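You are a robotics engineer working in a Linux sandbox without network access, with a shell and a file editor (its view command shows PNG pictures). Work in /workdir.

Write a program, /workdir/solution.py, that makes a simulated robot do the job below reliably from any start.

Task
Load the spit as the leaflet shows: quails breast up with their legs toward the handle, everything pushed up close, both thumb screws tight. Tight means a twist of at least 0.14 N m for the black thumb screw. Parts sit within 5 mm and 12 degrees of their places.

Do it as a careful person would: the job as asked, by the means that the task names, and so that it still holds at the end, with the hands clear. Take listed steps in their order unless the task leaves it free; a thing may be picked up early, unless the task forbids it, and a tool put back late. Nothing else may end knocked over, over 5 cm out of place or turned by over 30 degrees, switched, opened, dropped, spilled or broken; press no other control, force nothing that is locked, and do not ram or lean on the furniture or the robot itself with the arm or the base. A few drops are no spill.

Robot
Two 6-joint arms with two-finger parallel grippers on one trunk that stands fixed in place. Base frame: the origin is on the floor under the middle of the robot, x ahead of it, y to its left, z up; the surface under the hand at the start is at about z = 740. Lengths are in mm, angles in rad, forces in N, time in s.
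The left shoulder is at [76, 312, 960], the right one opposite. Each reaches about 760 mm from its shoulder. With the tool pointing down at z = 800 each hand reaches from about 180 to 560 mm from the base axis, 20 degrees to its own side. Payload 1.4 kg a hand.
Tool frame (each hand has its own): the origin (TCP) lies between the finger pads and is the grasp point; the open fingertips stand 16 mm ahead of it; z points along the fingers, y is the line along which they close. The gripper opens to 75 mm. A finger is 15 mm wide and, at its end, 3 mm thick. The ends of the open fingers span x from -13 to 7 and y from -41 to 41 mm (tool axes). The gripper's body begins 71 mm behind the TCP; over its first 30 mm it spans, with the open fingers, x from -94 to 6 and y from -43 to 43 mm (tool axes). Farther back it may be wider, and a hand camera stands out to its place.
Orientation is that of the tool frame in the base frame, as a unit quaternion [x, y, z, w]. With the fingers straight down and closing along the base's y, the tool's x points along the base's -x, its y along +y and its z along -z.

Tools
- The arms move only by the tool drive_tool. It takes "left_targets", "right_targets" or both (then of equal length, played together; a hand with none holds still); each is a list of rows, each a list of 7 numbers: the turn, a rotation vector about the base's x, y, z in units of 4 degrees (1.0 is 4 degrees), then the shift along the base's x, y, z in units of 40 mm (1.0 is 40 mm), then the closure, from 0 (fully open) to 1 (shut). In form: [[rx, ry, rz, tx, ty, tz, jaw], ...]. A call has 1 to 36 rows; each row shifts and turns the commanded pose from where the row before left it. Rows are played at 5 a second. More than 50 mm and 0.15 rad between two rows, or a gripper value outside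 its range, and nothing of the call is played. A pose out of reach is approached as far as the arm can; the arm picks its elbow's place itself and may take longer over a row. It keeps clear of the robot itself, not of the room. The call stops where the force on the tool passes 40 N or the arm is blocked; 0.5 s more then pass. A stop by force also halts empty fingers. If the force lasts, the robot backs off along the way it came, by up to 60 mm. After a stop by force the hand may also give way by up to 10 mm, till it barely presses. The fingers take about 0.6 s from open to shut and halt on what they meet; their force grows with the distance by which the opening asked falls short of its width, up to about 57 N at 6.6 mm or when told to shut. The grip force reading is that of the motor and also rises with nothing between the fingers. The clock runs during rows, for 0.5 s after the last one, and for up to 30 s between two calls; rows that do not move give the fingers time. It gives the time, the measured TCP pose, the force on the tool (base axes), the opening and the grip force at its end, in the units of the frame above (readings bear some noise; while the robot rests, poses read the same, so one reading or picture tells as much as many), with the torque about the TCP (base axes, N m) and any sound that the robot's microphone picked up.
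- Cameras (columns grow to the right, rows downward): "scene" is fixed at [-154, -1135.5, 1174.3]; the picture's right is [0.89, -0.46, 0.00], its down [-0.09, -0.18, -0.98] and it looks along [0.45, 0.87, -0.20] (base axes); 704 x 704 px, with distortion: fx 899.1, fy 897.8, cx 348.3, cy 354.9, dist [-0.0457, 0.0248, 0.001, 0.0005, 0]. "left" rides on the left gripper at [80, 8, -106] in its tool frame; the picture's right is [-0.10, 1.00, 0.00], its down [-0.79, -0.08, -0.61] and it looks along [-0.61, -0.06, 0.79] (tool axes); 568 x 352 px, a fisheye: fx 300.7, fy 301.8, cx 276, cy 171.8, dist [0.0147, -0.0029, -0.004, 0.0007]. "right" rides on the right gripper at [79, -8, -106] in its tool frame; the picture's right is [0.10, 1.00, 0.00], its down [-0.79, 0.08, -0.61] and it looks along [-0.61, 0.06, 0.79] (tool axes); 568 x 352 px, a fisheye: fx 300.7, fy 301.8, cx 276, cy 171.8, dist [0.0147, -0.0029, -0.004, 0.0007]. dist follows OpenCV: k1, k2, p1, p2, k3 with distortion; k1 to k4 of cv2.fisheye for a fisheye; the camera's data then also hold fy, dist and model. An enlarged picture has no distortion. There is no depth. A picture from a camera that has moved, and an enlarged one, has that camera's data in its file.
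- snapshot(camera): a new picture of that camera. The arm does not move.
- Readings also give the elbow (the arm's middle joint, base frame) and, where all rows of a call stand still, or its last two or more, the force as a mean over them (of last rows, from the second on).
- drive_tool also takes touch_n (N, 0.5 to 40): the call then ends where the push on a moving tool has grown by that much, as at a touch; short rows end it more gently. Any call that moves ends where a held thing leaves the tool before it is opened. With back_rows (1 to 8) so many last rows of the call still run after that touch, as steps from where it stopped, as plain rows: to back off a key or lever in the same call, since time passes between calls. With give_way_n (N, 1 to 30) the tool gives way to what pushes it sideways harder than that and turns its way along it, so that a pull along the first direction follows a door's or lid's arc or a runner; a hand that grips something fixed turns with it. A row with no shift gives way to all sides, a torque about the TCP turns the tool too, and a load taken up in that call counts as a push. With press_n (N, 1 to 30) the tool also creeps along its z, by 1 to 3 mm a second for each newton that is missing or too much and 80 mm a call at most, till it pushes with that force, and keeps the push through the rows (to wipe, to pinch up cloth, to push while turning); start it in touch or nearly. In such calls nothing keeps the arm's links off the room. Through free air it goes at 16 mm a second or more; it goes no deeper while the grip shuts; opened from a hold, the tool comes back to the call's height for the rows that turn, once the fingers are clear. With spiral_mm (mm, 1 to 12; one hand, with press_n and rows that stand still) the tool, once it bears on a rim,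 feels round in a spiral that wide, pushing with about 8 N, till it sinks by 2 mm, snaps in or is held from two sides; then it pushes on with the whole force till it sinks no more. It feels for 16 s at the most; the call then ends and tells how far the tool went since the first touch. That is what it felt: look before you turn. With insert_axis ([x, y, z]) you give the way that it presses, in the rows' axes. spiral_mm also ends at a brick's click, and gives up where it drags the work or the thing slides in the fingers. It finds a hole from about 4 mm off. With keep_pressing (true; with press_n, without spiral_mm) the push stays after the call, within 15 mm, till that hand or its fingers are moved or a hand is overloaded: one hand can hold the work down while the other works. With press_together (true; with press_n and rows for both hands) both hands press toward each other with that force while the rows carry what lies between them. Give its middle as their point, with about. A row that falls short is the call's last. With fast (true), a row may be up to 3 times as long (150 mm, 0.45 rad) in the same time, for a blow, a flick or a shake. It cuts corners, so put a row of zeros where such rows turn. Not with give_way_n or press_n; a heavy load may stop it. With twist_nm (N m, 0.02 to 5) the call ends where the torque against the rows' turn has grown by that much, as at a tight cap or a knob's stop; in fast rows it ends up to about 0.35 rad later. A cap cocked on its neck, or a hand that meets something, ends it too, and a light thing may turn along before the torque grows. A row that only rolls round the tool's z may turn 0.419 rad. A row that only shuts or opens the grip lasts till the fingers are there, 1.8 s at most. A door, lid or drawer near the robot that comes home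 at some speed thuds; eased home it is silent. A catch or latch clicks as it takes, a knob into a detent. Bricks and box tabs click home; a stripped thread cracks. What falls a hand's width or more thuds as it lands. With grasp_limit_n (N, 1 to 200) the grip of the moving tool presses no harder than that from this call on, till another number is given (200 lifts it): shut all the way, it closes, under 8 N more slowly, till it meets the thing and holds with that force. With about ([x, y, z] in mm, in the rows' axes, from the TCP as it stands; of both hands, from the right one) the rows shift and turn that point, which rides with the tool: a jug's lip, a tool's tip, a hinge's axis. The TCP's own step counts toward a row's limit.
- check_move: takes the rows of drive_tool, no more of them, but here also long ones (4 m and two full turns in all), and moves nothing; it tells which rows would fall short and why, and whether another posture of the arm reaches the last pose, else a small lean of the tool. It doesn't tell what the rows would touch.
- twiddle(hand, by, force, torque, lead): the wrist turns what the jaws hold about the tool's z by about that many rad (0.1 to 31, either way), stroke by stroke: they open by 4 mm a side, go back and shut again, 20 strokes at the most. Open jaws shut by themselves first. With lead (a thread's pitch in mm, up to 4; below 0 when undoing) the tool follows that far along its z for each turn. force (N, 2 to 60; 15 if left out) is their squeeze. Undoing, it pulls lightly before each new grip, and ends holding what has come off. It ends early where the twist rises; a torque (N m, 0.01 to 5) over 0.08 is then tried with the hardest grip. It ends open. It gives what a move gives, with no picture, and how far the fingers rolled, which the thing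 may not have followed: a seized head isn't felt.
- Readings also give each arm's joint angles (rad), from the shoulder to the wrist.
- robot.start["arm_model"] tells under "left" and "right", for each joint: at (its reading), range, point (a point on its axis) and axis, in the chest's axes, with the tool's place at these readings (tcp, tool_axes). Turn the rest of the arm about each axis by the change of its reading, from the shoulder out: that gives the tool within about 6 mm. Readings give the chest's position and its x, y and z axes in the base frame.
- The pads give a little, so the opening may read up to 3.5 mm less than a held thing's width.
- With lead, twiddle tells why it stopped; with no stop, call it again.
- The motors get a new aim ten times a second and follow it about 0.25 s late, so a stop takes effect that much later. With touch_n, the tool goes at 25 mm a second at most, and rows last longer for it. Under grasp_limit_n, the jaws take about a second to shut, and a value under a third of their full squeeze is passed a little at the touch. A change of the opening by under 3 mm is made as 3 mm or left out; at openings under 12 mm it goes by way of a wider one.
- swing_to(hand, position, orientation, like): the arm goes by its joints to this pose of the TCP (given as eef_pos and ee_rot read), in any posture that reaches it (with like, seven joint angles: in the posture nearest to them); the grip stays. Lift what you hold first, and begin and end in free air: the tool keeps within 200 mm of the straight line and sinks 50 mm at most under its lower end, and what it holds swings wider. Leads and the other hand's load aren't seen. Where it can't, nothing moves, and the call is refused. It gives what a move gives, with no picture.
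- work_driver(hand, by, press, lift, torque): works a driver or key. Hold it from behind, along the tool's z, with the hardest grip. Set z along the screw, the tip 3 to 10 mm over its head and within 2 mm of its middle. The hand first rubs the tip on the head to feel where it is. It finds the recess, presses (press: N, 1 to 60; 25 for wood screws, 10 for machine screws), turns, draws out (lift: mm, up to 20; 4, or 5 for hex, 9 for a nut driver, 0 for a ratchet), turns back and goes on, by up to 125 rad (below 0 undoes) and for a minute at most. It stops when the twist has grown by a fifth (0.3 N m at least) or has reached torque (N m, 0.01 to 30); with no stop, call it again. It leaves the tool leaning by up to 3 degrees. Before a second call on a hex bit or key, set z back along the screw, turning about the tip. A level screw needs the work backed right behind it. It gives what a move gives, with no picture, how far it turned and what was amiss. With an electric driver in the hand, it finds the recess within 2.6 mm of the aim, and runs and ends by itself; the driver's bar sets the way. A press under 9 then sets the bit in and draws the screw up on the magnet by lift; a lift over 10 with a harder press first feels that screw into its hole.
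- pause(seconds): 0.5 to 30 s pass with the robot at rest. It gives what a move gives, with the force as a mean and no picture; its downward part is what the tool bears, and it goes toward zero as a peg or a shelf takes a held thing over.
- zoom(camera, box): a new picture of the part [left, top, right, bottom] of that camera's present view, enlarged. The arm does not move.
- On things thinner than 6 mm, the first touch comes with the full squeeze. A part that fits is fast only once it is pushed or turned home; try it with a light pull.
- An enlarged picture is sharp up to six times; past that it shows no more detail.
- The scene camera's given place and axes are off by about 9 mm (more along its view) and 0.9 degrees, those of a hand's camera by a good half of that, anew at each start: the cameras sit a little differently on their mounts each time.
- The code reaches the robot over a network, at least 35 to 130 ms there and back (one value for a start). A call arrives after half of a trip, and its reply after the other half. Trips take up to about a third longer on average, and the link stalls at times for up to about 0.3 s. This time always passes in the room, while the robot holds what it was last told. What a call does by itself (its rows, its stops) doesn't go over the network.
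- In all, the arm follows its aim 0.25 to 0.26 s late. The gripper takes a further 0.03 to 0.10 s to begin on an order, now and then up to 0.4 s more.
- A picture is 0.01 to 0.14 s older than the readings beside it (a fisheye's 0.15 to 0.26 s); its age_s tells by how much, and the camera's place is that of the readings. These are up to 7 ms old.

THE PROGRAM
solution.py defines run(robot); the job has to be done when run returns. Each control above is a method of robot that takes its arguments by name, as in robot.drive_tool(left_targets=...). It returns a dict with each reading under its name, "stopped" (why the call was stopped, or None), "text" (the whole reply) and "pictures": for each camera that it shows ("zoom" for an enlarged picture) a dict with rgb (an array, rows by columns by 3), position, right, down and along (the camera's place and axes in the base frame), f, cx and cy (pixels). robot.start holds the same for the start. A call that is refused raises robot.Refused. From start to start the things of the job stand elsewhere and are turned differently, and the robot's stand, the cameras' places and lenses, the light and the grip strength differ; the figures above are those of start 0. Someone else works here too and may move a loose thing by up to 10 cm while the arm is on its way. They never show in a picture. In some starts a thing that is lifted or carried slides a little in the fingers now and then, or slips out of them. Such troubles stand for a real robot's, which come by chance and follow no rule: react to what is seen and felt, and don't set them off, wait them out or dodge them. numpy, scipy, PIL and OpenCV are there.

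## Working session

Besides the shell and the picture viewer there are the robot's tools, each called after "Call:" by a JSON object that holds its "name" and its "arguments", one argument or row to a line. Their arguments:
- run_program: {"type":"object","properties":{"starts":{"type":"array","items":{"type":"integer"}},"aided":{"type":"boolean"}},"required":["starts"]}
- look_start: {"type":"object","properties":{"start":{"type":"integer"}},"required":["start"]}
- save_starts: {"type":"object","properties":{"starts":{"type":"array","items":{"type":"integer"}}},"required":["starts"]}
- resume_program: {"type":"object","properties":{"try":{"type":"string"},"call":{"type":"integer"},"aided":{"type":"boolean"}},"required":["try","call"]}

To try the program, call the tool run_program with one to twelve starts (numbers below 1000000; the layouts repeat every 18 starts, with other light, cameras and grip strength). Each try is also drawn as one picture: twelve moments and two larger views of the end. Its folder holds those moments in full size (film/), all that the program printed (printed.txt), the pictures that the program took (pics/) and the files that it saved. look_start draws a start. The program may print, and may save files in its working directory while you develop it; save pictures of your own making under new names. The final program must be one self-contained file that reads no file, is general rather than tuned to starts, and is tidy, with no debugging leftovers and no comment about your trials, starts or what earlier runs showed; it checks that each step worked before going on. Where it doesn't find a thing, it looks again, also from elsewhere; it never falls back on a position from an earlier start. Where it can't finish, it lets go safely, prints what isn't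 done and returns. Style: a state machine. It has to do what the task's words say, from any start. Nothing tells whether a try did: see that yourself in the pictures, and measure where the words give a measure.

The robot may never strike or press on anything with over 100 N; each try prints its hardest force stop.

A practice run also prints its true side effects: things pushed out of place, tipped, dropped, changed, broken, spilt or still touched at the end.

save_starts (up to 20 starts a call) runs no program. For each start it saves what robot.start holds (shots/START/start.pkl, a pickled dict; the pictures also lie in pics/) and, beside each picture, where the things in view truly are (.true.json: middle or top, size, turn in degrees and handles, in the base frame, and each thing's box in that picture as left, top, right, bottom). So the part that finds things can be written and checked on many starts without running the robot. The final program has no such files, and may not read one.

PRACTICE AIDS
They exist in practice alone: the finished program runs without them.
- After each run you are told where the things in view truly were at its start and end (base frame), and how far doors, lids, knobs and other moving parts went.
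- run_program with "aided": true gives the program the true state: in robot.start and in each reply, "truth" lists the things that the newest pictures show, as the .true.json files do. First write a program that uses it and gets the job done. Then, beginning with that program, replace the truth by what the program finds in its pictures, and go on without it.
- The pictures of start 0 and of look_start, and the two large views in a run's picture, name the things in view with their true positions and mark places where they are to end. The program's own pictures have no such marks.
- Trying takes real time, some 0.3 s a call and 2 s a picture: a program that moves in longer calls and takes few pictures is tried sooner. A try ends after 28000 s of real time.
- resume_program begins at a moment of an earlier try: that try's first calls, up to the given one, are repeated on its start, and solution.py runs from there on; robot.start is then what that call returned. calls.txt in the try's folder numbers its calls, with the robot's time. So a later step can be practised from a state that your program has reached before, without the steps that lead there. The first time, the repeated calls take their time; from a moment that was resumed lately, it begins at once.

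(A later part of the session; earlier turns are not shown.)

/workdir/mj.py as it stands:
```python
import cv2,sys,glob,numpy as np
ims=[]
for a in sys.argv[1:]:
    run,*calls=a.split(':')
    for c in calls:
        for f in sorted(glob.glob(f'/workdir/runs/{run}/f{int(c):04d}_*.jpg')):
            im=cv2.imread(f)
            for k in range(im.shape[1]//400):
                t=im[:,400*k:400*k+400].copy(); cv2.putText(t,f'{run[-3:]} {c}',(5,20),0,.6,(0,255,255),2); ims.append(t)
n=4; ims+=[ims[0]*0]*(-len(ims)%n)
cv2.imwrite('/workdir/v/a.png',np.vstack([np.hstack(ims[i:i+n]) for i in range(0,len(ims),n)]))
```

```bash
cd /workdir && ./L 046 7 150 400 165 | head -90
```

```text
 150   slide right 26.8/28.0 r[0.0 -0.3 -0.3] d[2.4 -0.3 -1.9] 23.6
 154   slide right 28.3/21.0 r[1.2 -0.7 0.4] d[2.3 -0.6 -1.7] 23.6
 154 CHECK advance (59s) call 154 t 237.4
 154 STATE advance bearing
 159   slide right 19.3/12.0 r[0.3 -0.6 0.5] d[0.8 -0.6 -0.5] 23.6
 159   let_go bearing [387.6 1.0 -0.5] x[57.3 0.5 -0.3] z[0.3 -0.6 57.3]
 162 CHECK push (19s) call 162 t 247.5
 162 STATE push bearing
 162   best_reach left [18.7 -24.4 11.7] x[0.0 -28.5 -49.7] z[-12.5 48.5 -27.8] from 396 to 3 goal 3 0.4s
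 180   slide left 393.0/392.7 r[-0.1 -0.3 0.3] d[1.3 0.0 0.8] 0.0
 182 CHECK inspect (58s) call 182 t 294.4
 182 STATE inspect bearing
 189   rod_error [0.4 0.0 0.3]
 189   rod_error [-0.2 0.0 0.0]
 189   fit_on_rod bearing 0.17 [536.6 348.4 819.2] y-90.1 r[0.1 0.1 0.1] d[-11.2 0.1 0.0] TRUE [540, -34, 819] y87 t0
 189 TROUBLE Missing the bearing is not seen on the rod ['_run_module_as_main', '_run_code', '<module>', 'inspect', 'measure_on_rod']
 190 CHECK recover (17s) call 190 t 307.0
 190 STATE recover bearing
 196   rod_error [0.2 0.0 0.2]
 196   rod_error [-0.2 0.0 0.0]
 196   fit_on_rod bearing 0.23 [536.6 349.8 819.1] y-90.0 r[-0.1 0.0 0.2] d[-12.7 0.0 -0.1] TRUE [540, -34, 819] y87 t0
 196 TROUBLE Missing the bearing is not seen on the rod ['_run_code', '<module>', 'recover', 'seek_on_rod', 'measure_on_rod']
 202   rod_error [0.2 0.0 0.2]
 202   rod_error [-1.7 0.0 -0.0]
 202   fit_on_rod bearing 0.14 [536.6 328.1 819.3] y-87.0 r[-0.0 0.1 3.2] d[-25.2 0.1 -0.0] TRUE [540, -34, 819] y87 t0
 202 TROUBLE Missing the bearing is not seen on the rod ['_run_code', '<module>', 'recover', 'seek_on_rod', 'measure_on_rod']
 208   rod_error [0.6 0.0 0.5]
 208   rod_error [-1.5 0.0 -0.0]
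 208   fit_on_rod bearing 0.07 [536.2 236.9 820.0] y-85.7 r[0.0 0.0 4.5] d[1.0 0.0 0.0] TRUE [540, -34, 819] y87 t0
 208 TROUBLE Missing the bearing is not seen on the rod ['_run_code', '<module>', 'recover', 'seek_on_rod', 'measure_on_rod']
 214   rod_error [-0.2 -0.0 -0.2]
 214   rod_error [-1.0 0.0 -0.0]
 214   fit_on_rod bearing 0.03 [536.0 173.7 820.5] y-94.8 r[0.2 0.0 -4.6] d[-0.9 0.1 0.0] TRUE [540, -34, 819] y87 t0
 214 TROUBLE Missing the bearing is not seen on the rod ['_run_code', '<module>', 'recover', 'seek_on_rod', 'measure_on_rod']
 220   rod_error [0.2 0.0 0.2]
 220   rod_error [-1.7 0.0 -0.1]
 220   fit_on_rod bearing 0.02 [535.7 105.7 820.9] y-86.1 r[-0.1 -0.0 4.1] d[2.1 0.0 -0.0] TRUE [540, -34, 819] y87 t0
 220 TROUBLE Missing the bearing is not seen on the rod ['_run_code', '<module>', 'recover', 'seek_on_rod', 'measure_on_rod']
 226   rod_error [-1.1 -0.0 -1.0]
 226   rod_error [-0.2 0.0 -0.0]
 226   fit_on_rod bearing 0.02 [535.6 43.7 821.4] y-89.9 r[-0.1 -0.0 0.3] d[-0.9 0.1 0.0] TRUE [540, -34, 819] y87 t0
 226 TROUBLE Missing the bearing is not seen on the rod ['_run_code', '<module>', 'recover', 'seek_on_rod', 'measure_on_rod']
 234   rod_error [0.0 0.0 0.0]
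 234   rod_error [1.5 -0.0 0.1]
 234   fit_on_rod bearing 0.62 [535.3 -36.0 821.8] y-92.7 r[-0.5 0.3 -2.5] d[13.9 0.1 -0.2] TRUE [540, -34, 819] y87 t0
 234   on rod bearing [375.9 0.1 -0.2] x[57.2 -2.5 -0.2] z[0.3 0.5 57.3] roll -1 TRUE [540, -34, 819] y87 t0
 235 CHECK inspect (113s) call 235 t 387.7
 235 STATE inspect bearing
 241   rod_error [0.8 0.0 0.7]
 241   rod_error [2.0 -0.0 0.1]
 241   fit_on_rod bearing 0.68 [535.4 -36.0 821.7] y-92.4 r[-1.0 0.3 -2.2] d[-0.1 0.2 -0.3] TRUE [540, -34, 819] y87 t0
 241   on rod bearing [375.8 0.2 -0.3] x[57.3 -2.2 -0.3] z[0.3 0.9 57.3] roll -1 TRUE [540, -34, 819] y87 t0
 242 CHECK push (13s) call 242 t 397.4
 242 STATE push bearing
 242   best_reach left [18.7 -24.4 11.7] x[0.0 -28.5 -49.7] z[-12.5 48.5 -27.8] from 384 to 3 goal 3 0.3s
 258   slide left 381.4/380.8 r[0.1 -0.2 0.2] d[0.1 0.0 0.4] 0.0
 260 CHECK inspect (54s) call 260 t 440.8
 260 STATE inspect bearing
 267   rod_error [0.6 0.0 0.5]
 267   rod_error [-0.2 0.0 0.0]
 267   fit_on_rod bearing 0.17 [536.6 349.0 819.2] y-92.4 r[-0.0 0.2 -2.2] d[-11.6 0.0 0.0] TRUE [540, 4, 819] y88 t0
 267 TROUBLE Missing the bearing is not seen on the rod ['_run_module_as_main', '_run_code', '<module>', 'inspect', 'measure_on_rod']
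 268 CHECK recover (17s) call 268 t 453.3
 268 STATE recover bearing
 274   rod_error [1.0 0.0 0.8]
 274   rod_error [-0.7 0.0 0.0]
 274   fit_on_rod bearing 0.24 [536.6 349.0 819.1] y-86.5 r[0.0 -0.1 3.7] d[-11.6 0.0 -0.0] TRUE [540, 4, 819] y88 t0
 274 TROUBLE Missing the bearing is not seen on the rod ['_run_code', '<module>', 'recover', 'seek_on_rod', 'measure_on_rod']
 280   rod_error [0.2 0.0 0.2]
 280   rod_error [-1.7 0.0 -0.0]
 280   fit_on_rod bearing 0.16 [536.6 336.6 819.2] y-90.8 r[0.2 0.1 -0.6] d[-33.7 0.0 -0.0] TRUE [540, 4, 819] y88 t0
 280 TROUBLE Missing the bearing is not seen on the rod ['_run_code', '<module>', 'recover', 'seek_on_rod', 'measure_on_rod']
 286   rod_error [0.0 0.0 0.0]
 286   rod_error [-1.2 0.0 -0.0]
 286   fit_on_rod bearing 0.07 [536.2 236.3 820.0] y-85.8 r[-0.0 0.0 4.5] d[1.5 0.1 0.0] TRUE [540, 4, 819] y88 t0
 286 TROUBLE Missing the bearing is not seen on the rod ['_run_code', '<module>', 'recover', 'seek_on_rod', 'measure_on_rod']
 292   rod_error [0.4 0.0 0.3]
 292   rod_error [-1.2 0.0 -0.0]
 292   fit_on_rod bearing 0.03 [536.0 172.6 820.4] y-85.8 r[-0.2 -0.0 4.4] d[0.3 0.0 -0.0] TRUE [540, 4, 819] y88 t0
 292 TROUBLE Missing the bearing is not seen on the rod ['_run_code', '<module>', 'recover', 'seek_on_rod', 'measure_on_rod']
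 298   rod_error [0.0 0.0 0.0]
 298   rod_error [-0.5 0.0 -0.0]
 298   fit_on_rod bearing 0.02 [535.7 107.9 820.9] y-94.3 r[-0.0 0.0 -4.1] d[-0.0 0.0 -0.0] TRUE [540, 4, 819] y88 t0
 298 TROUBLE Missing the bearing is not seen on the rod ['_run_code', '<module>', 'recover', 'seek_on_rod', 'measure_on_rod']
 304   rod_error [-1.3 -0.0 -1.2]
 304   rod_error [-0.7 0.0 -0.0]
 304   fit_on_rod bearing 0.16 [535.4 20.5 821.5] y-94.7 r[0.2 0.0 -4.5] d[22.3 0.0 -0.1] TRUE [540, 4, 819] y88 t0
 304 TROUBLE Missing the bearing is not seen on the rod ['_run_code', '<module>', 'recover', 'seek_on_rod', 'measure_on_rod']
 311   rod_error [0.4 0.0 0.3]
 311   rod_error [1.5 -0.0 0.1]
```

```bash
cd /workdir && grep -h "fit_on_rod bearing" runs/046_start*/log.txt | cut -c1-150; cat src/d_shapes.py | sed -n 95,167p
```

```text
 335   fit_on_rod bearing 0.85 [536.3 328.3 821.0] y-90.0 r[-1.0 -0.0 0.1] d[3.9 0.0 -0.2] TRUE [540, 328, 819] y90 t0
 403   fit_on_rod bearing 0.83 [536.4 327.9 821.0] y-90.0 r[-0.8 0.1 0.1] d[0.4 0.1 -0.1] TRUE [540, 328, 819] y90 t0
 229   fit_on_rod bearing 0.76 [485.1 227.3 822.2] y-89.9 r[0.8 -0.0 -0.1] d[4.8 0.0 -0.2] TRUE [490, 228, 819] y90 t0
 226   fit_on_rod bearing 0.80 [589.7 326.9 820.6] y-90.1 r[-0.6 -0.2 0.3] d[3.1 0.0 -0.1] TRUE [591, 328, 819] y-90 t0
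 227   fit_on_rod bearing 0.82 [485.9 327.1 821.5] y-90.1 r[0.2 0.1 0.5] d[5.7 -0.3 -0.1] TRUE [491, 328, 819] y-90 t90
 300   fit_on_rod bearing 0.78 [485.8 326.6 821.6] y-90.1 r[0.6 0.1 0.3] d[0.5 -0.2 -0.1] TRUE [491, 328, 819] y-90 t90
 297   fit_on_rod bearing 0.21 [585.5 196.8 820.8] y92.1 r[0.2 0.1 2.1] d[9.2 0.0 -0.1] TRUE [590, 118, 819] y87 t0
 304   fit_on_rod bearing 0.34 [585.6 214.4 820.8] y94.5 r[0.0 0.0 4.5] d[26.9 -0.1 0.0] TRUE [590, 118, 819] y87 t0
 310   fit_on_rod bearing 0.26 [585.6 133.4 820.7] y88.4 r[0.1 -0.7 -1.6] d[-20.9 -0.1 -0.0] TRUE [590, 118, 819] y87 t0
 316   fit_on_rod bearing 0.51 [585.5 118.7 820.5] y87.5 r[0.5 -0.0 -2.6] d[29.4 0.0 -0.2] TRUE [590, 118, 819] y87 t0
 323   fit_on_rod bearing 0.83 [585.6 117.3 820.4] y86.7 r[0.8 -0.2 -3.3] d[-1.4 -0.1 -0.3] TRUE [590, 118, 819] y87 t0
 345   fit_on_rod bearing 0.83 [585.4 177.6 820.6] y88.7 r[1.6 -0.1 -1.3] d[-6.8 0.1 -0.2] TRUE [590, 178, 819] y89 t0
 533   fit_on_rod bearing 0.56 [585.4 177.0 820.6] y89.7 r[0.3 0.0 -0.3] d[-0.5 0.1 -0.2] TRUE [590, 178, 819] y90 t0
 206   fit_on_rod bearing 0.56 [586.5 277.1 819.3] y-89.6 r[0.0 -0.2 0.0] d[6.8 0.1 -0.1] TRUE [591, 278, 819] y90 t0
 274   fit_on_rod bearing 0.80 [586.6 278.6 819.3] y-89.7 r[-0.5 -0.1 -0.1] d[-1.5 0.1 -0.0] TRUE [591, 278, 819] y90 t0
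 189   fit_on_rod bearing 0.17 [536.6 348.4 819.2] y-90.1 r[0.1 0.1 0.1] d[-11.2 0.1 0.0] TRUE [540, -34, 819] y87 t0
 196   fit_on_rod bearing 0.23 [536.6 349.8 819.1] y-90.0 r[-0.1 0.0 0.2] d[-12.7 0.0 -0.1] TRUE [540, -34, 819] y87 t0
 202   fit_on_rod bearing 0.14 [536.6 328.1 819.3] y-87.0 r[-0.0 0.1 3.2] d[-25.2 0.1 -0.0] TRUE [540, -34, 819] y87 t0
 208   fit_on_rod bearing 0.07 [536.2 236.9 820.0] y-85.7 r[0.0 0.0 4.5] d[1.0 0.0 0.0] TRUE [540, -34, 819] y87 t0
 214   fit_on_rod bearing 0.03 [536.0 173.7 820.5] y-94.8 r[0.2 0.0 -4.6] d[-0.9 0.1 0.0] TRUE [540, -34, 819] y87 t0
 220   fit_on_rod bearing 0.02 [535.7 105.7 820.9] y-86.1 r[-0.1 -0.0 4.1] d[2.1 0.0 -0.0] TRUE [540, -34, 819] y87 t0
 226   fit_on_rod bearing 0.02 [535.6 43.7 821.4] y-89.9 r[-0.1 -0.0 0.3] d[-0.9 0.1 0.0] TRUE [540, -34, 819] y87 t0
 234   fit_on_rod bearing 0.62 [535.3 -36.0 821.8] y-92.7 r[-0.5 0.3 -2.5] d[13.9 0.1 -0.2] TRUE [540, -34, 819] y87 t0
 241   fit_on_rod bearing 0.68 [535.4 -36.0 821.7] y-92.4 r[-1.0 0.3 -2.2] d[-0.1 0.2 -0.3] TRUE [540, -34, 819] y87 t0
 267   fit_on_rod bearing 0.17 [536.6 349.0 819.2] y-92.4 r[-0.0 0.2 -2.2] d[-11.6 0.0 0.0] TRUE [540, 4, 819] y88 t0
 274   fit_on_rod bearing 0.24 [536.6 349.0 819.1] y-86.5 r[0.0 -0.1 3.7] d[-11.6 0.0 -0.0] TRUE [540, 4, 819] y88 t0
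 280   fit_on_rod bearing 0.16 [536.6 336.6 819.2] y-90.8 r[0.2 0.1 -0.6] d[-33.7 0.0 -0.0] TRUE [540, 4, 819] y88 t0
 286   fit_on_rod bearing 0.07 [536.2 236.3 820.0] y-85.8 r[-0.0 0.0 4.5] d[1.5 0.1 0.0] TRUE [540, 4, 819] y88 t0
 292   fit_on_rod bearing 0.03 [536.0 172.6 820.4] y-85.8 r[-0.2 -0.0 4.4] d[0.3 0.0 -0.0] TRUE [540, 4, 819] y88 t0
 298   fit_on_rod bearing 0.02 [535.7 107.9 820.9] y-94.3 r[-0.0 0.0 -4.1] d[-0.0 0.0 -0.0] TRUE [540, 4, 819] y88 t0
 304   fit_on_rod bearing 0.16 [535.4 20.5 821.5] y-94.7 r[0.2 0.0 -4.5] d[22.3 0.0 -0.1] TRUE [540, 4, 819] y88 t0
 311   fit_on_rod bearing 0.61 [535.5 2.0 821.5] y-92.6 r[0.0 0.3 -2.4] d[-24.1 0.2 -0.2] TRUE [540, 4, 819] y88 t0
 319   fit_on_rod bearing 0.74 [535.4 5.1 821.4] y-92.3 r[0.3 0.3 -2.1] d[-3.2 0.1 -0.2] TRUE [540, 4, 819] y88 t0
 345   fit_on_rod bearing 0.18 [536.5 348.6 819.1] y-93.2 r[-0.2 0.1 -3.0] d[-9.7 -0.0 -0.1] TRUE [540, 19, 819] y88 t0
 352   fit_on_rod bearing 0.18 [536.5 349.9 819.2] y-95.4 r[0.2 -0.1 -5.2] d[-11.1 -0.1 -0.0] TRUE [540, 19, 819] y88 t0
 358   fit_on_rod bearing 0.14 [536.5 328.2 819.3] y-86.7 r[0.2 0.0 3.5] d[-25.3 0.1 -0.0] TRUE [540, 19, 819] y88 t0
 364   fit_on_rod bearing 0.06 [536.2 235.9 820.0] y-86.1 r[-0.0 -0.1 4.1] d[2.0 0.1 0.0] TRUE [540, 19, 819] y88 t0
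 370   fit_on_rod bearing 0.04 [536.0 174.9 820.4] y-94.9 r[-0.1 0.0 -4.7] d[-2.1 0.1 0.0] TRUE [540, 19, 819] y88 t0
 376   fit_on_rod bearing 0.02 [535.7 109.1 820.9] y-86.2 r[0.1 -0.0 4.1] d[-1.3 0.0 0.0] TRUE [540, 19, 819] y88 t0
 382   fit_on_rod bearing 0.71 [535.5 19.7 821.3] y-92.2 r[-0.4 0.1 -2.0] d[23.2 0.1 -0.2] TRUE [540, 19, 819] y88 t0
 389   fit_on_rod bearing 0.76 [535.5 19.4 821.3] y-92.2 r[0.2 0.5 -2.0] d[0.2 0.1 -0.3] TRUE [540, 19, 819] y88 t0
 419   fit_on_rod bearing 0.85 [536.5 327.5 819.2] y-90.0 r[0.5 0.3 0.2] d[8.1 0.1 -0.2] TRUE [540, 328, 819] y90 t0
 541   fit_on_rod bearing 0.84 [536.6 327.4 819.2] y-90.1 r[-0.1 0.3 0.1] d[0.0 0.1 -0.1] TRUE [540, 328, 819] y90 t0
 251   fit_on_rod bearing 0.58 [535.5 127.8 818.6] y-90.1 r[0.2 0.4 -0.1] d[4.2 0.2 0.0] TRUE [541, 128, 819] y90 t0
 342   fit_on_rod bearing 0.58 [535.5 127.7 818.5] y-90.3 r[-0.6 0.5 -0.4] d[0.1 0.1 0.0] TRUE [541, 128, 819] y90 t0
        sight = unit(centres - eye)
        counts = (radii * 3).astype(int)
        ball = np.repeat(np.arange(len(radii)), counts)
        angles = np.concatenate([np.arange(n) * 2 * np.pi / n for n in counts])[:, None]
        sideways = unit(np.cross(sight, EX + 0.3 * EY))
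        outward = sideways[ball] * np.cos(angles) + np.cross(sight, sideways)[ball] * np.sin(angles)
        points = centres[ball] + outward * radii[ball, None]
        rays, limits = unit(points - eye), np.sqrt(1 - ((radii - 0.12) / norm(centres - eye)) ** 2)
        free = np.arange(len(points))
        for some in (slice(None, None, 6), slice(None)):
            free = free[~(rays[free] @ sight[some].T > limits[some]).any(1)]
        return points[free], np.cross(outward, sight[ball])[free]


def tine(start, end, y):
    return lathe([(start, 1.5), (end - np.sign(end) * 7, 1.5), (end, 0.5)], 8, y)


def hole_rims(half_length, half):
    return [(square(half_length, half, half), EX), (square(-half_length, half, half), -EX)]


def finger(side):
    return Shape([upright([square(z, (6.5 - back) / 2, thick / 2, (6.5 + back) / 2, side * thick / 2)
                           for z, back, thick in ((16, -5, 3), (-11, -32, 8), (-33, -65, 15), (-44, -94, 21),
                                                  (-75, -94, 24))])], spacing=5)


# Parts: x runs along the hole (for a screw: toward its tip) and z is up.
BEARING = Shape([lathe([(-11.8, 16), (-6, 16), (-4, 13.5), (4, 13.5), (6, 16), (11.8, 16)], 24)], hole_rims(11.8, 6.5))
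END_FORK = Shape([block((-11, -14, -11), (11, 14, 11)), upright(lathe([(11, 7), (21, 7)])),
                  tine(11, 46, 10.5), tine(11, 46, -10.5)],
                 hole_rims(11, 7) + [(upright(lathe([(21, 3.25)], 10))[0], EZ)])
DOUBLE_FORK = Shape([block((-7, -14, -11), (7, 14, 11))] +
                    [tine(7 * way, 42 * way, y) for way in (1, -1) for y in (10.5, -10.5)], hole_rims(7, 7))
SCREW = Shape([lathe([(-7, 12.3), (7, 12.3)], 24), lathe([(7, 5.5), (25, 5.5)], 16), lathe([(25, 2.5), (34, 2.5)], 10)])
HANDLE = Shape([lathe([(-50, 14.4), (-34, 14.4)], 8), lathe([(-34, 14.1), (45, 14.1), (50, 11)], 8)],
               [(square(-50, 6.5, 6.5), -EX)], spacing=4)
QUAIL = Fleshy([lathe([(-47, 19), (-35, 27), (22, 27), (47, 13)], 10) + 5.5 * EZ], [
    [(-35.6, 14.5, 4.4, 7.2), (-23, 7.6, 0.8, 17.4), (0.1, 4.5, -2, 15.8), (27, 1.1, -6.8, 12.2)],           # flank
    [(-36, 9.9, 18.5, 9.2), (-24.4, 7.5, 19.9, 12.3), (-16.1, 8.7, 20.1, 11), (-8.6, 9.5, 19.3, 9.6)],       # breast
    [(-33.1, 11.6, 12.4, 9.1), (-14, 10.1, 11, 11.1)],                                                       # side
    [(10, 2.9, 12, 10.9), (20.2, 2.7, 10, 7.7)],                                                             # belly
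    [(5.9, 15.6, 15.1, 11.7), (16.9, 16.1, 14.3, 8.5), (26.9, 13.3, 16, 7.1), (38.8, 9.2, 11.6, 4.1),
     (43.3, 7.5, 9.8, 4.4)],                                                                                 # leg
    [(5.8, 11.4, -7.4, 14.2), (16.2, 10.3, -4.2, 14.3)],                                                     # thigh
    [(26.9, 10.5, 0.6, 5.6), (37.5, 6.6, 2.6, 4.6)],                                                         # hip
    [(-21.9, 23.5, -3.4, 3.2), (-13.6, 24.9, -5.3, 3.9), (-25.1, 24.2, -9.7, 2.7), (-39.6, 21.7, -15.4, 3)],  # wing
    [(-33.3, 11.5, -5.7, 5.1), (-38.8, 7.1, -5.8, 2.7)],                                                     # shoulder
    [(-42.9, 5.4, -11.5, 3.8), (-42.9, 0.9, -12.9, 4.5)],                                                    # neck
    [(30.1, 0, -7.7, 9), (40.3, 0, -10.1, 4.5)]])                                                            # tail

# Furniture. The stand's origin is the middle of its collar's face; x runs along the rod.
ROD_HEIGHT, ROD_LENGTH, POINT_LENGTH = 80.0, 448.0, 15.0
STAND = Shape([block((-89, -49.5, -ROD_HEIGHT), (0, 49.5, -70)), block((-73.5, -20.5, -70), (-14, 20.5, 21.5)),
               lathe([(-14, 13), (0, 13)]), upright(lathe([(37, 18), (49, 18)], 9)) - [44, 0, 0],
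               block((-125, -4, -4), (-73.5, 4, 4))], spacing=5)
COLLAR = Shape([block((-40, -20.5, -60), (-14, 20.5, 21.5)), lathe([(-14, 13), (0, 13)]), block((0, -4, -4), (50, 4, 4))])
ROD = Shape([[square(0, 4, 4), square(ROD_LENGTH - POINT_LENGTH, 4, 4), square(ROD_LENGTH, 1, 1)]], spacing=4)
ROD_END = Shape([[square(-60, 4, 4), square(-POINT_LENGTH, 4, 4), square(0, 1, 1)]], spacing=2)
HOLDER = Shape([block((-55, -25, -9), (55, 25, 9))], spacing=6)
TRAY = Shape([block((-200, -57.5, -7), (200, 57.5, -3))] +
             [block((-200, y - 2, -3), (200, y + 2, 7)) for y in (-55.5, 55.5)] +
             [block((x - 2, -57.5, -3), (x + 2, 57.5, 7)) for x in (-198, 198)], spacing=10)
LEAFLET = Shape([[np.array([(x, 0, 0), (x, 192, 0), (x, 192, 264), (x, 136, 264)], float) for x in (-210, 210)]],
                spacing=15)

# The robot: its base in the base frame, its hand in the tool frame.
ROBOT_BASE = Shape([block((-200, -465, 600), (160, 465, 862)), block((-200, -70, 862), (60, 70, 1400))] +
                   [block((-10, y - 65, 862), (125, y + 65, 1000)) for y in (-300, 300)], spacing=25)
FINGERS = {1: finger(1), -1: finger(-1)}
PALM = Shape([block((-94, -43, -101), (7, 43, -71)), upright(lathe([(-200, 32), (-101, 32)], 8)) - [44, 0, 0],
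              block((-20, -12, -122), (75, 12, -108)), block((66, -24, -130), (102, 24, -94))], spacing=10)
```

```bash
cd /workdir && ./L 046 9 480 640 165 | grep -v "rod_error" | head -70
```

```text
 480   fit_on_rod quail 0.74 [534.9 47.1 819.6] y-93.1 r[-0.3 0.1 -3.2] d[-0.9 -0.3 2.0] TRUE [540, 47, 824] y-93 t0
 480   fit_on_rod end fork 0.52 [535.5 105.1 818.7] y-89.4 r[-1.8 -0.1 0.5] d[1.7 0.1 0.1] TRUE [541, 87, 824] y-90 t0
 480   on rod end fork [35.9 0.1 0.1] x[57.3 0.5 0.0] z[-0.1 1.8 57.3] roll -2 TRUE [541, 87, 824] y-90 t0
 480   on rod quail [93.9 -0.6 0.5] x[57.2 -3.2 -0.2] z[0.2 -0.6 57.3] roll 1 TRUE [540, 47, 824] y-93 t0
 481 CHECK clear (18s) call 481 t 826.6
 481 STATE clear double fork
 481 CHECK fetch (1s) call 481 t 826.6
 481 STATE fetch double fork
 488   observe double fork 0.46 [402.7 -99.8 752.7] y11.2 r[0.1 0.0 -19.0] d[-2.1 -2.4 1.7] TRUE [407, -100, 751] y-172 t0
 488   best_mount 0.3 double fork [403.0 -99.3 751.6]
 492   take double fork 0.77 [401.3 -98.4 751.2] y9.6 r[-0.1 0.3 1.9] d[-1.6 1.1 -0.4] TRUE [407, -100, 751] y-172 t0
 496   took right double fork 13.3 [0.0 -13.9 19.3] x[0.0 -49.1 -29.5] z[0.0 29.5 -49.1]
 499   check_hold double fork 0.75 [396.3 -100.2 769.4] y9.8 r[0.4 0.6 0.2] d[-0.2 0.1 0.0] TRUE [401, -103, 770] y-171 t1
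 500 CHECK mount (48s) call 500 t 860.5
 500 STATE mount double fork
 504   check_hold double fork 0.69 [534.4 -321.4 819.4] y-89.6 r[0.5 -0.7 0.3] d[-0.1 -0.1 -0.1] TRUE [536, -323, 821] y89 t2
 514   slide right 22.4/28.0 r[-0.9 0.0 -0.4] d[0.1 -0.1 -0.8] 13.3
 517   check_hold double fork 0.52 [535.6 -319.8 821.1] y-90.3 r[-1.0 0.4 -0.2] d[0.1 0.3 0.1] TRUE [537, -321, 822] y89 t2
 517   check_hold double fork 0.60 [536.3 -319.7 820.4] y-89.7 r[-19.2 0.9 0.3] d[-0.1 -5.1 -3.6] TRUE [537, -321, 822] y89 t2
 526   slide right 11.9/28.0 r[-0.5 0.0 -0.6] d[-0.1 -0.3 -0.6] 13.3
 529   check_hold double fork 0.64 [534.9 -323.0 820.4] y-90.3 r[0.8 0.3 -0.1] d[-0.4 -0.4 -0.0] TRUE [536, -325, 822] y88 t4
 540   slide right 23.6/28.0 r[-0.8 -0.4 -0.3] d[1.7 -0.3 0.3] 13.3
 540 TROUBLE Trouble the double fork does not go onto the rod ['_run_module_as_main', '_run_code', '<module>', 'mount', 'thread']
 540 CHECK recover (103s) call 540 t 913.1
 540 STATE recover double fork
 540   let_go double fork [435.4 1.8 -2.1] x[57.3 -0.3 0.8] z[-0.7 5.3 57.0]
 551   fit_on_rod double fork 0.10 [536.0 -290.9 821.1] y-93.6 r[1.4 -0.0 -3.7] d[-4.3 0.1 0.0] TRUE [592, -235, 754] y76 t90
 551 TROUBLE Missing the double fork is not seen on the rod ['_run_code', '<module>', 'recover', 'seek_on_rod', 'measure_on_rod']
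 557   fit_on_rod double fork 0.20 [536.0 -228.9 820.7] y-90.5 r[-7.8 -0.1 -0.6] d[2.8 0.1 -0.0] TRUE [592, -235, 754] y76 t90
 557 TROUBLE Missing the double fork is not seen on the rod ['_run_code', '<module>', 'recover', 'seek_on_rod', 'measure_on_rod']
 563   fit_on_rod double fork 0.17 [535.8 -175.5 820.3] y-89.7 r[0.3 -0.1 0.2] d[14.5 -0.0 -0.1] TRUE [592, -235, 754] y76 t90
 563 TROUBLE Missing the double fork is not seen on the rod ['_run_code', '<module>', 'recover', 'seek_on_rod', 'measure_on_rod']
 569   fit_on_rod double fork 0.18 [535.8 -100.7 820.0] y-90.0 r[-8.0 0.4 -0.0] d[4.7 0.1 0.0] TRUE [592, -235, 754] y76 t90
 569 TROUBLE Missing the double fork is not seen on the rod ['_run_code', '<module>', 'recover', 'seek_on_rod', 'measure_on_rod']
 575   fit_on_rod double fork 0.13 [535.7 -65.6 819.8] y-93.6 r[-1.7 0.2 -3.6] d[34.5 0.1 0.0] TRUE [493, 97, 751] y-68 t0
 575 TROUBLE Missing the double fork is not seen on the rod ['_run_code', '<module>', 'recover', 'seek_on_rod', 'measure_on_rod']
 575 TROUBLE Missing the double fork is not on the rod ['_run_module_as_main', '_run_code', '<module>', 'recover', 'seek_on_rod']
 618 CHECK search (212s) call 618 t 1057.2
 618 STATE search double fork
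```

```bash
cd /workdir && grep -h -B1 -A1 "/28.0" runs/046_start*/log.txt | grep slide | grep -B0 -A0 "" | cut -c1-100 | head -70; python3 mj.py 046_start9:504:517:529; ls runs/046_start9/f05[0-4]*jpg
```

```text
 230   slide right 23.1/28.0 r[-0.8 0.0 0.1] d[-0.0 -0.5 0.1] 23.8
 242   slide right 8.9/28.0 r[-0.5 0.0 -0.3] d[0.8 -0.5 3.5] 23.8
 299   slide right 27.4/28.0 r[-0.0 -0.3 -0.0] d[2.2 -0.0 0.1] 23.8
 303   slide right 28.8/21.0 r[1.0 -0.3 0.5] d[0.9 -0.5 -1.3] 23.8
 369   slide right 39.5/28.0 r[0.9 0.1 0.9] d[-4.1 -0.7 0.2] 21.3
 372   slide right 31.3/20.0 r[1.0 -0.2 1.2] d[-4.5 0.0 0.3] 21.3
 478   slide right 27.6/28.0 r[0.2 -1.1 -0.5] d[3.9 -0.7 8.4] 54.0
 481   slide right 64.8/56.0 r[2.0 -3.5 0.8] d[11.2 -0.0 22.8] 52.9
 196   slide right 27.0/28.0 r[-0.3 -0.3 -0.1] d[0.9 -0.1 -0.6] 23.5
 198   slide right 20.7/21.0 r[-0.3 -0.3 -0.3] d[1.1 0.0 -1.3] 23.5
 186   slide right 29.5/28.0 r[0.0 -0.2 0.2] d[-0.0 0.0 -0.7] 23.5
 188   slide right 21.4/21.0 r[-0.0 0.0 0.0] d[-0.2 0.0 -1.3] 23.5
 197   slide left 27.8/28.0 r[-0.0 0.1 0.2] d[0.9 -0.0 -0.4] 23.6
 198   slide left 20.9/21.0 r[-0.1 0.2 -0.1] d[1.3 -0.0 -0.2] 23.6
 262   slide right 24.4/28.0 r[-0.8 -0.3 -0.8] d[0.9 -0.9 -0.4] 21.5
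 267   slide right 20.1/20.0 r[-0.2 -0.2 -0.4] d[1.3 -0.7 -0.6] 21.5
 327   slide right 26.8/28.0 r[0.0 0.0 -0.4] d[0.6 0.0 -1.9] 53.8
 330   slide right 57.2/56.0 r[-0.0 0.2 0.2] d[-1.0 0.0 -1.5] 53.8
 462   slide right 32.5/28.0 r[0.9 -0.4 0.7] d[1.3 -0.5 -0.9] 13.3
 468   slide right 15.9/16.0 r[-0.1 0.0 -0.4] d[0.8 -1.2 -1.7] 13.3
 543   slide right 30.3/28.0 r[0.2 0.3 -0.1] d[0.2 0.0 -0.8] 53.0
 545   slide right 55.5/56.0 r[0.1 0.5 -0.1] d[-0.5 0.0 -2.3] 53.0
 642   slide left 27.5/28.0 r[-0.3 -0.3 0.0] d[1.6 -0.0 -0.1] 13.3
 643   slide left 15.0/16.0 r[-0.2 -0.3 0.1] d[1.8 -0.0 -0.1] 13.3
 701   slide right 27.7/28.0 r[0.2 0.3 -0.0] d[1.1 0.0 -1.0] 53.4
 704   slide right 56.5/56.0 r[0.4 0.3 -0.0] d[1.5 0.0 -1.8] 53.2
 857   slide right 25.8/28.0 r[-0.1 -0.1 -0.3] d[2.1 -0.4 -1.1] 21.5
 863   slide right 1.4/20.0 r[-3.0 0.8 -1.1] d[2.8 -1.5 0.4] 21.5
 877   slide right 22.7/28.0 r[-0.1 -0.1 -0.8] d[2.7 -0.7 -2.1] 21.5
 890   slide right 25.4/28.0 r[-0.2 -0.3 -0.1] d[2.4 -0.4 1.2] 21.5
 897   slide right 17.3/20.0 r[-0.2 0.1 0.1] d[2.6 -1.7 -0.4] 21.5
 975   slide right 27.1/28.0 r[0.2 -0.3 -0.2] d[1.3 -0.0 1.2] 26.0
 977   slide right 44.0/44.5 r[0.0 -0.0 0.0] d[1.9 -0.0 0.7] 26.0
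 270   slide right 29.7/28.0 r[0.2 0.4 0.0] d[0.7 -0.0 0.7] 23.8
 271   slide right 21.0/21.0 r[0.3 -0.0 0.2] d[0.3 0.0 -0.4] 23.8
 499   slide right 38.0/28.0 r[1.3 -0.5 0.8] d[1.4 -0.6 -0.7] 21.4
 501   slide right 19.0/20.0 r[-0.2 -0.4 -0.1] d[1.0 0.0 -1.3] 21.4
 567   slide right 27.3/28.0 r[0.3 -0.0 -0.1] d[-0.6 -0.0 0.1] 51.9
 570   slide right 55.4/56.0 r[0.0 0.0 -0.1] d[-0.7 -0.0 0.5] 51.9
 671   slide right 49.1/28.0 r[2.7 -0.1 2.4] d[-2.3 -0.0 0.3] 13.3
 671   slide right 21.1/16.0 r[2.7 -0.1 2.4] d[-2.3 -0.0 0.3] 13.3
 742   slide right 27.1/28.0 r[0.3 0.6 -0.0] d[-2.1 0.0 -2.1] 53.0
 745   slide right 56.0/56.0 r[0.6 0.5 0.4] d[-2.7 0.0 -1.1] 53.0
 172   slide right 27.2/28.0 r[0.0 -0.2 -0.1] d[0.8 0.0 0.7] 23.7
 173   slide right 20.3/21.0 r[0.1 -0.2 -0.2] d[0.8 0.0 1.1] 23.7
 239   slide right 30.0/28.0 r[0.1 -0.3 0.2] d[0.7 -0.7 0.4] 21.3
 241   slide right 19.7/20.0 r[0.2 -0.4 -0.3] d[1.9 0.0 1.4] 21.3
 430   slide right 28.6/28.0 r[0.1 0.2 -0.1] d[-1.7 -0.0 -1.1] 54.9
 433   slide right 55.8/56.0 r[0.3 0.3 0.2] d[-0.1 -0.0 -1.3] 54.6
 150   slide right 26.8/28.0 r[0.0 -0.3 -0.3] d[2.4 -0.3 -1.9] 23.6
 154   slide right 28.3/21.0 r[1.2 -0.7 0.4] d[2.3 -0.6 -1.7] 23.6
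 506   slide right 38.5/28.0 r[1.9 -1.0 0.5] d[2.4 -0.0 -1.4] 21.4
 507   slide right 22.2/20.0 r[0.4 -0.5 0.3] d[2.5 -0.0 -1.6] 21.4
 197   slide right 24.1/28.0 r[0.0 -0.2 -0.2] d[0.8 -0.1 -1.9] 23.6
 201   slide right -1.2/21.0 r[-1.0 -0.2 -0.6] d[0.8 -2.9 -0.9] 23.6
 214   slide right 32.0/28.0 r[0.5 -0.3 0.3] d[0.5 2.1 -4.5] 23.6
 220   slide right 24.2/21.0 r[-0.1 -0.6 0.1] d[0.3 -0.8 -1.8] 23.6
 308   slide right 32.6/28.0 r[0.3 -0.1 0.4] d[1.2 -0.3 -1.0] 21.3
 313   slide right 21.8/20.0 r[-0.2 -0.3 0.0] d[1.2 -1.5 -0.3] 21.3
 375   slide right 27.4/28.0 r[0.2 0.5 -0.2] d[-1.9 -0.0 -4.6] 53.6
 378   slide right 57.9/56.0 r[-0.1 0.5 0.1] d[-1.2 -0.0 -3.8] 53.6
 514   slide right 22.4/28.0 r[-0.9 0.0 -0.4] d[0.1 -0.1 -0.8] 13.3
 526   slide right 11.9/28.0 r[-0.5 0.0 -0.6] d[-0.1 -0.3 -0.6] 13.3
 540   slide right 23.6/28.0 r[-0.8 -0.4 -0.3] d[1.7 -0.3 0.3] 13.3
runs/046_start9/f0504_check_hold.jpg
runs/046_start9/f0517_check_hold.jpg
runs/046_start9/f0529_check_hold.jpg
```

View /workdir/v/a.png

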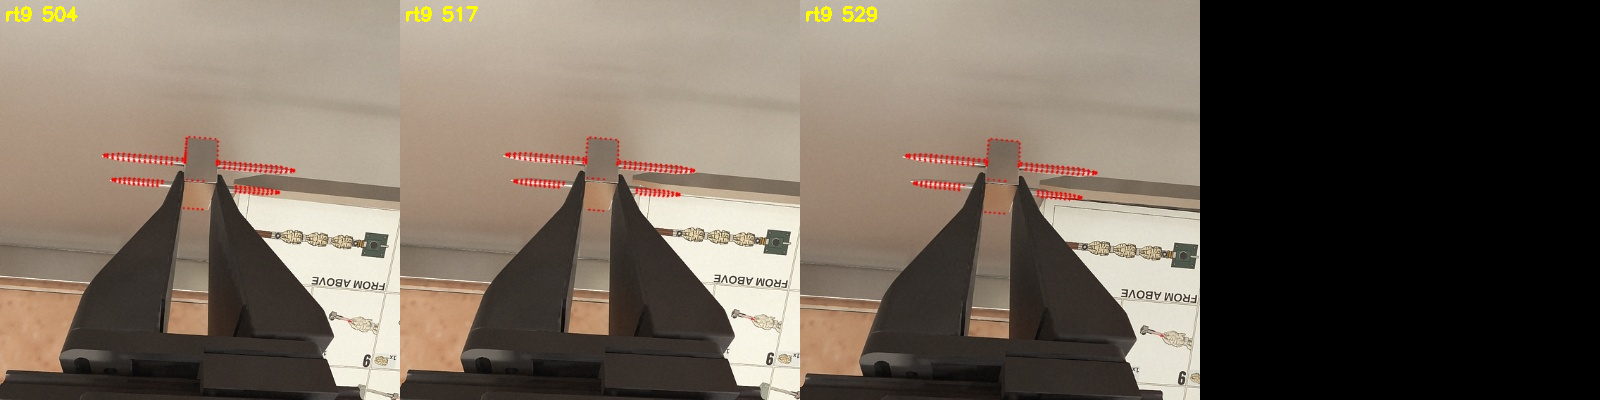

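```bash
cd /workdir && awk '$1>=575' runs/046_start9/log.txt | cut -c1-150 | grep -v fit_at_spot | head -50; ls runs/046_start9/pics | tail -5
```

```text
 575   rod_error [1.2 0.0 0.9]
 575   rod_error [2.0 0.0 0.0]
 575   fit_on_rod double fork 0.13 [535.7 -65.6 819.8] y-93.6 r[-1.7 0.2 -3.6] d[34.5 0.1 0.0] TRUE [493, 97, 751] y-68 t0
 575 TROUBLE Missing the double fork is not seen on the rod ['_run_code', '<module>', 'recover', 'seek_on_rod', 'measure_on_rod']
 575 TROUBLE Missing the double fork is not on the rod ['_run_module_as_main', '_run_code', '<module>', 'recover', 'seek_on_rod']
 590   identify 5 [586.0 -246.0] 1 0.43 0.43 double fork [581.0 -233.7 760.2]
 590   identify 5 [584.0 -268.0] 1 0.43 0.43 double fork [580.1 -233.6 761.4]
 599   identify 3 [581.0 -233.7] 1 0.28 0.28 double fork [578.9 -232.8 744.5]
 608   identify 3 [608.0 -246.0] 1 0.29 0.29 double fork [598.2 -238.5 765.7]
 617   identify 3 [558.0 -270.0] 1 0.34 0.34 double fork [575.1 -240.5 766.2]
 618 CHECK search (212s) call 618 t 1057.2
 618 STATE search double fork
 710   identify 7 [580.0 -242.0] 1 0.41 0.41 double fork [578.2 -234.1 763.1]
 710   identify 7 [602.0 -236.0] 1 0.44 0.44 double fork [579.5 -234.4 761.1]
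 710   identify 7 [500.0 244.0] 1 0.46 0.46 double fork [529.6 229.0 744.3]
 710   identify 7 [578.0 -264.0] 1 0.41 0.41 double fork [579.1 -234.1 761.3]
 720   identify 3 [529.6 229.0] 1 0.31 0.31 double fork [543.0 229.5 746.2]
 730   identify 3 [579.5 -234.4] 1 0.37 0.37 double fork [580.9 -232.4 760.2]
 739   identify 3 [398.0 -188.0] 1 0.29 0.29 double fork [403.5 -220.3 756.4]
 748   identify 3 [314.0 -542.0] 1 0.33 0.33 double fork [308.1 -518.8 753.8]
 757   identify 3 [324.0 -186.0] 1 0.27 0.27 double fork [349.3 -181.9 756.5]
 763   rod_error [0.6 0.0 0.5]
 763   rod_error [0.2 0.0 0.0]
 763   fit_on_rod double fork 0.15 [536.1 -263.8 821.0] y-90.2 r[-7.8 0.2 -0.2] d[-16.7 0.2 0.0] TRUE [592, -235, 754] y76 t90
 763 TROUBLE Missing the double fork is not seen on the rod ['_run_code', '<module>', 'search', 'seek_on_rod', 'measure_on_rod']
 769   rod_error [0.0 0.0 0.0]
 769   rod_error [0.7 0.0 0.0]
 769   fit_on_rod double fork 0.21 [535.9 -229.0 820.7] y-90.8 r[-8.1 -0.3 -0.9] d[2.9 0.1 -0.0] TRUE [592, -235, 754] y76 t90
 769 TROUBLE Missing the double fork is not seen on the rod ['_run_code', '<module>', 'search', 'seek_on_rod', 'measure_on_rod']
 775   rod_error [0.8 0.0 0.6]
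 775   rod_error [0.7 0.0 0.0]
 775   fit_on_rod double fork 0.20 [535.8 -165.9 820.3] y-90.1 r[-7.4 0.2 -0.2] d[4.8 0.1 0.0] TRUE [592, -235, 754] y76 t90
 775 TROUBLE Missing the double fork is not seen on the rod ['_run_code', '<module>', 'search', 'seek_on_rod', 'measure_on_rod']
 781   rod_error [1.7 0.0 1.4]
 781   rod_error [1.7 0.0 0.0]
 781   fit_on_rod double fork 0.17 [535.8 -99.4 819.9] y-89.8 r[-7.0 0.5 0.1] d[3.3 0.1 0.0] TRUE [592, -235, 754] y76 t90
 781 TROUBLE Missing the double fork is not seen on the rod ['_run_code', '<module>', 'search', 'seek_on_rod', 'measure_on_rod']
 787   rod_error [1.2 0.0 0.9]
 787   rod_error [1.7 0.0 0.1]
 787   fit_on_rod double fork 0.14 [535.7 -5.7 819.4] y-87.6 r[-2.5 -0.0 2.3] d[-25.4 0.1 0.1] TRUE [493, 97, 751] y-68 t0
 787 TROUBLE Missing the double fork is not seen on the rod ['_run_code', '<module>', 'search', 'seek_on_rod', 'measure_on_rod']
 787 TROUBLE Missing the double fork is not on the rod ['_run_module_as_main', '_run_code', '<module>', 'search', 'seek_on_rod']
 788 CHECK recover (413s) call 788 t 1331.8
 788 STATE recover double fork
 788 CHECK search (0s) call 788 t 1331.8
 788 STATE search double fork
 880   identify 7 [582.0 -236.0] 1 0.40 0.40 double fork [578.8 -234.3 763.7]
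 880   identify 7 [604.0 -234.0] 1 0.45 0.45 double fork [579.7 -234.3 761.5]
 880   identify 7 [594.0 -214.0] 1 0.41 0.41 double fork [578.9 -234.3 762.9]
 880   identify 7 [500.0 244.0] 1 0.50 0.50 double fork [530.0 229.4 743.9]
991_zoom.png
994_zoom.json
994_zoom.png
997_zoom.json
997_zoom.png
```

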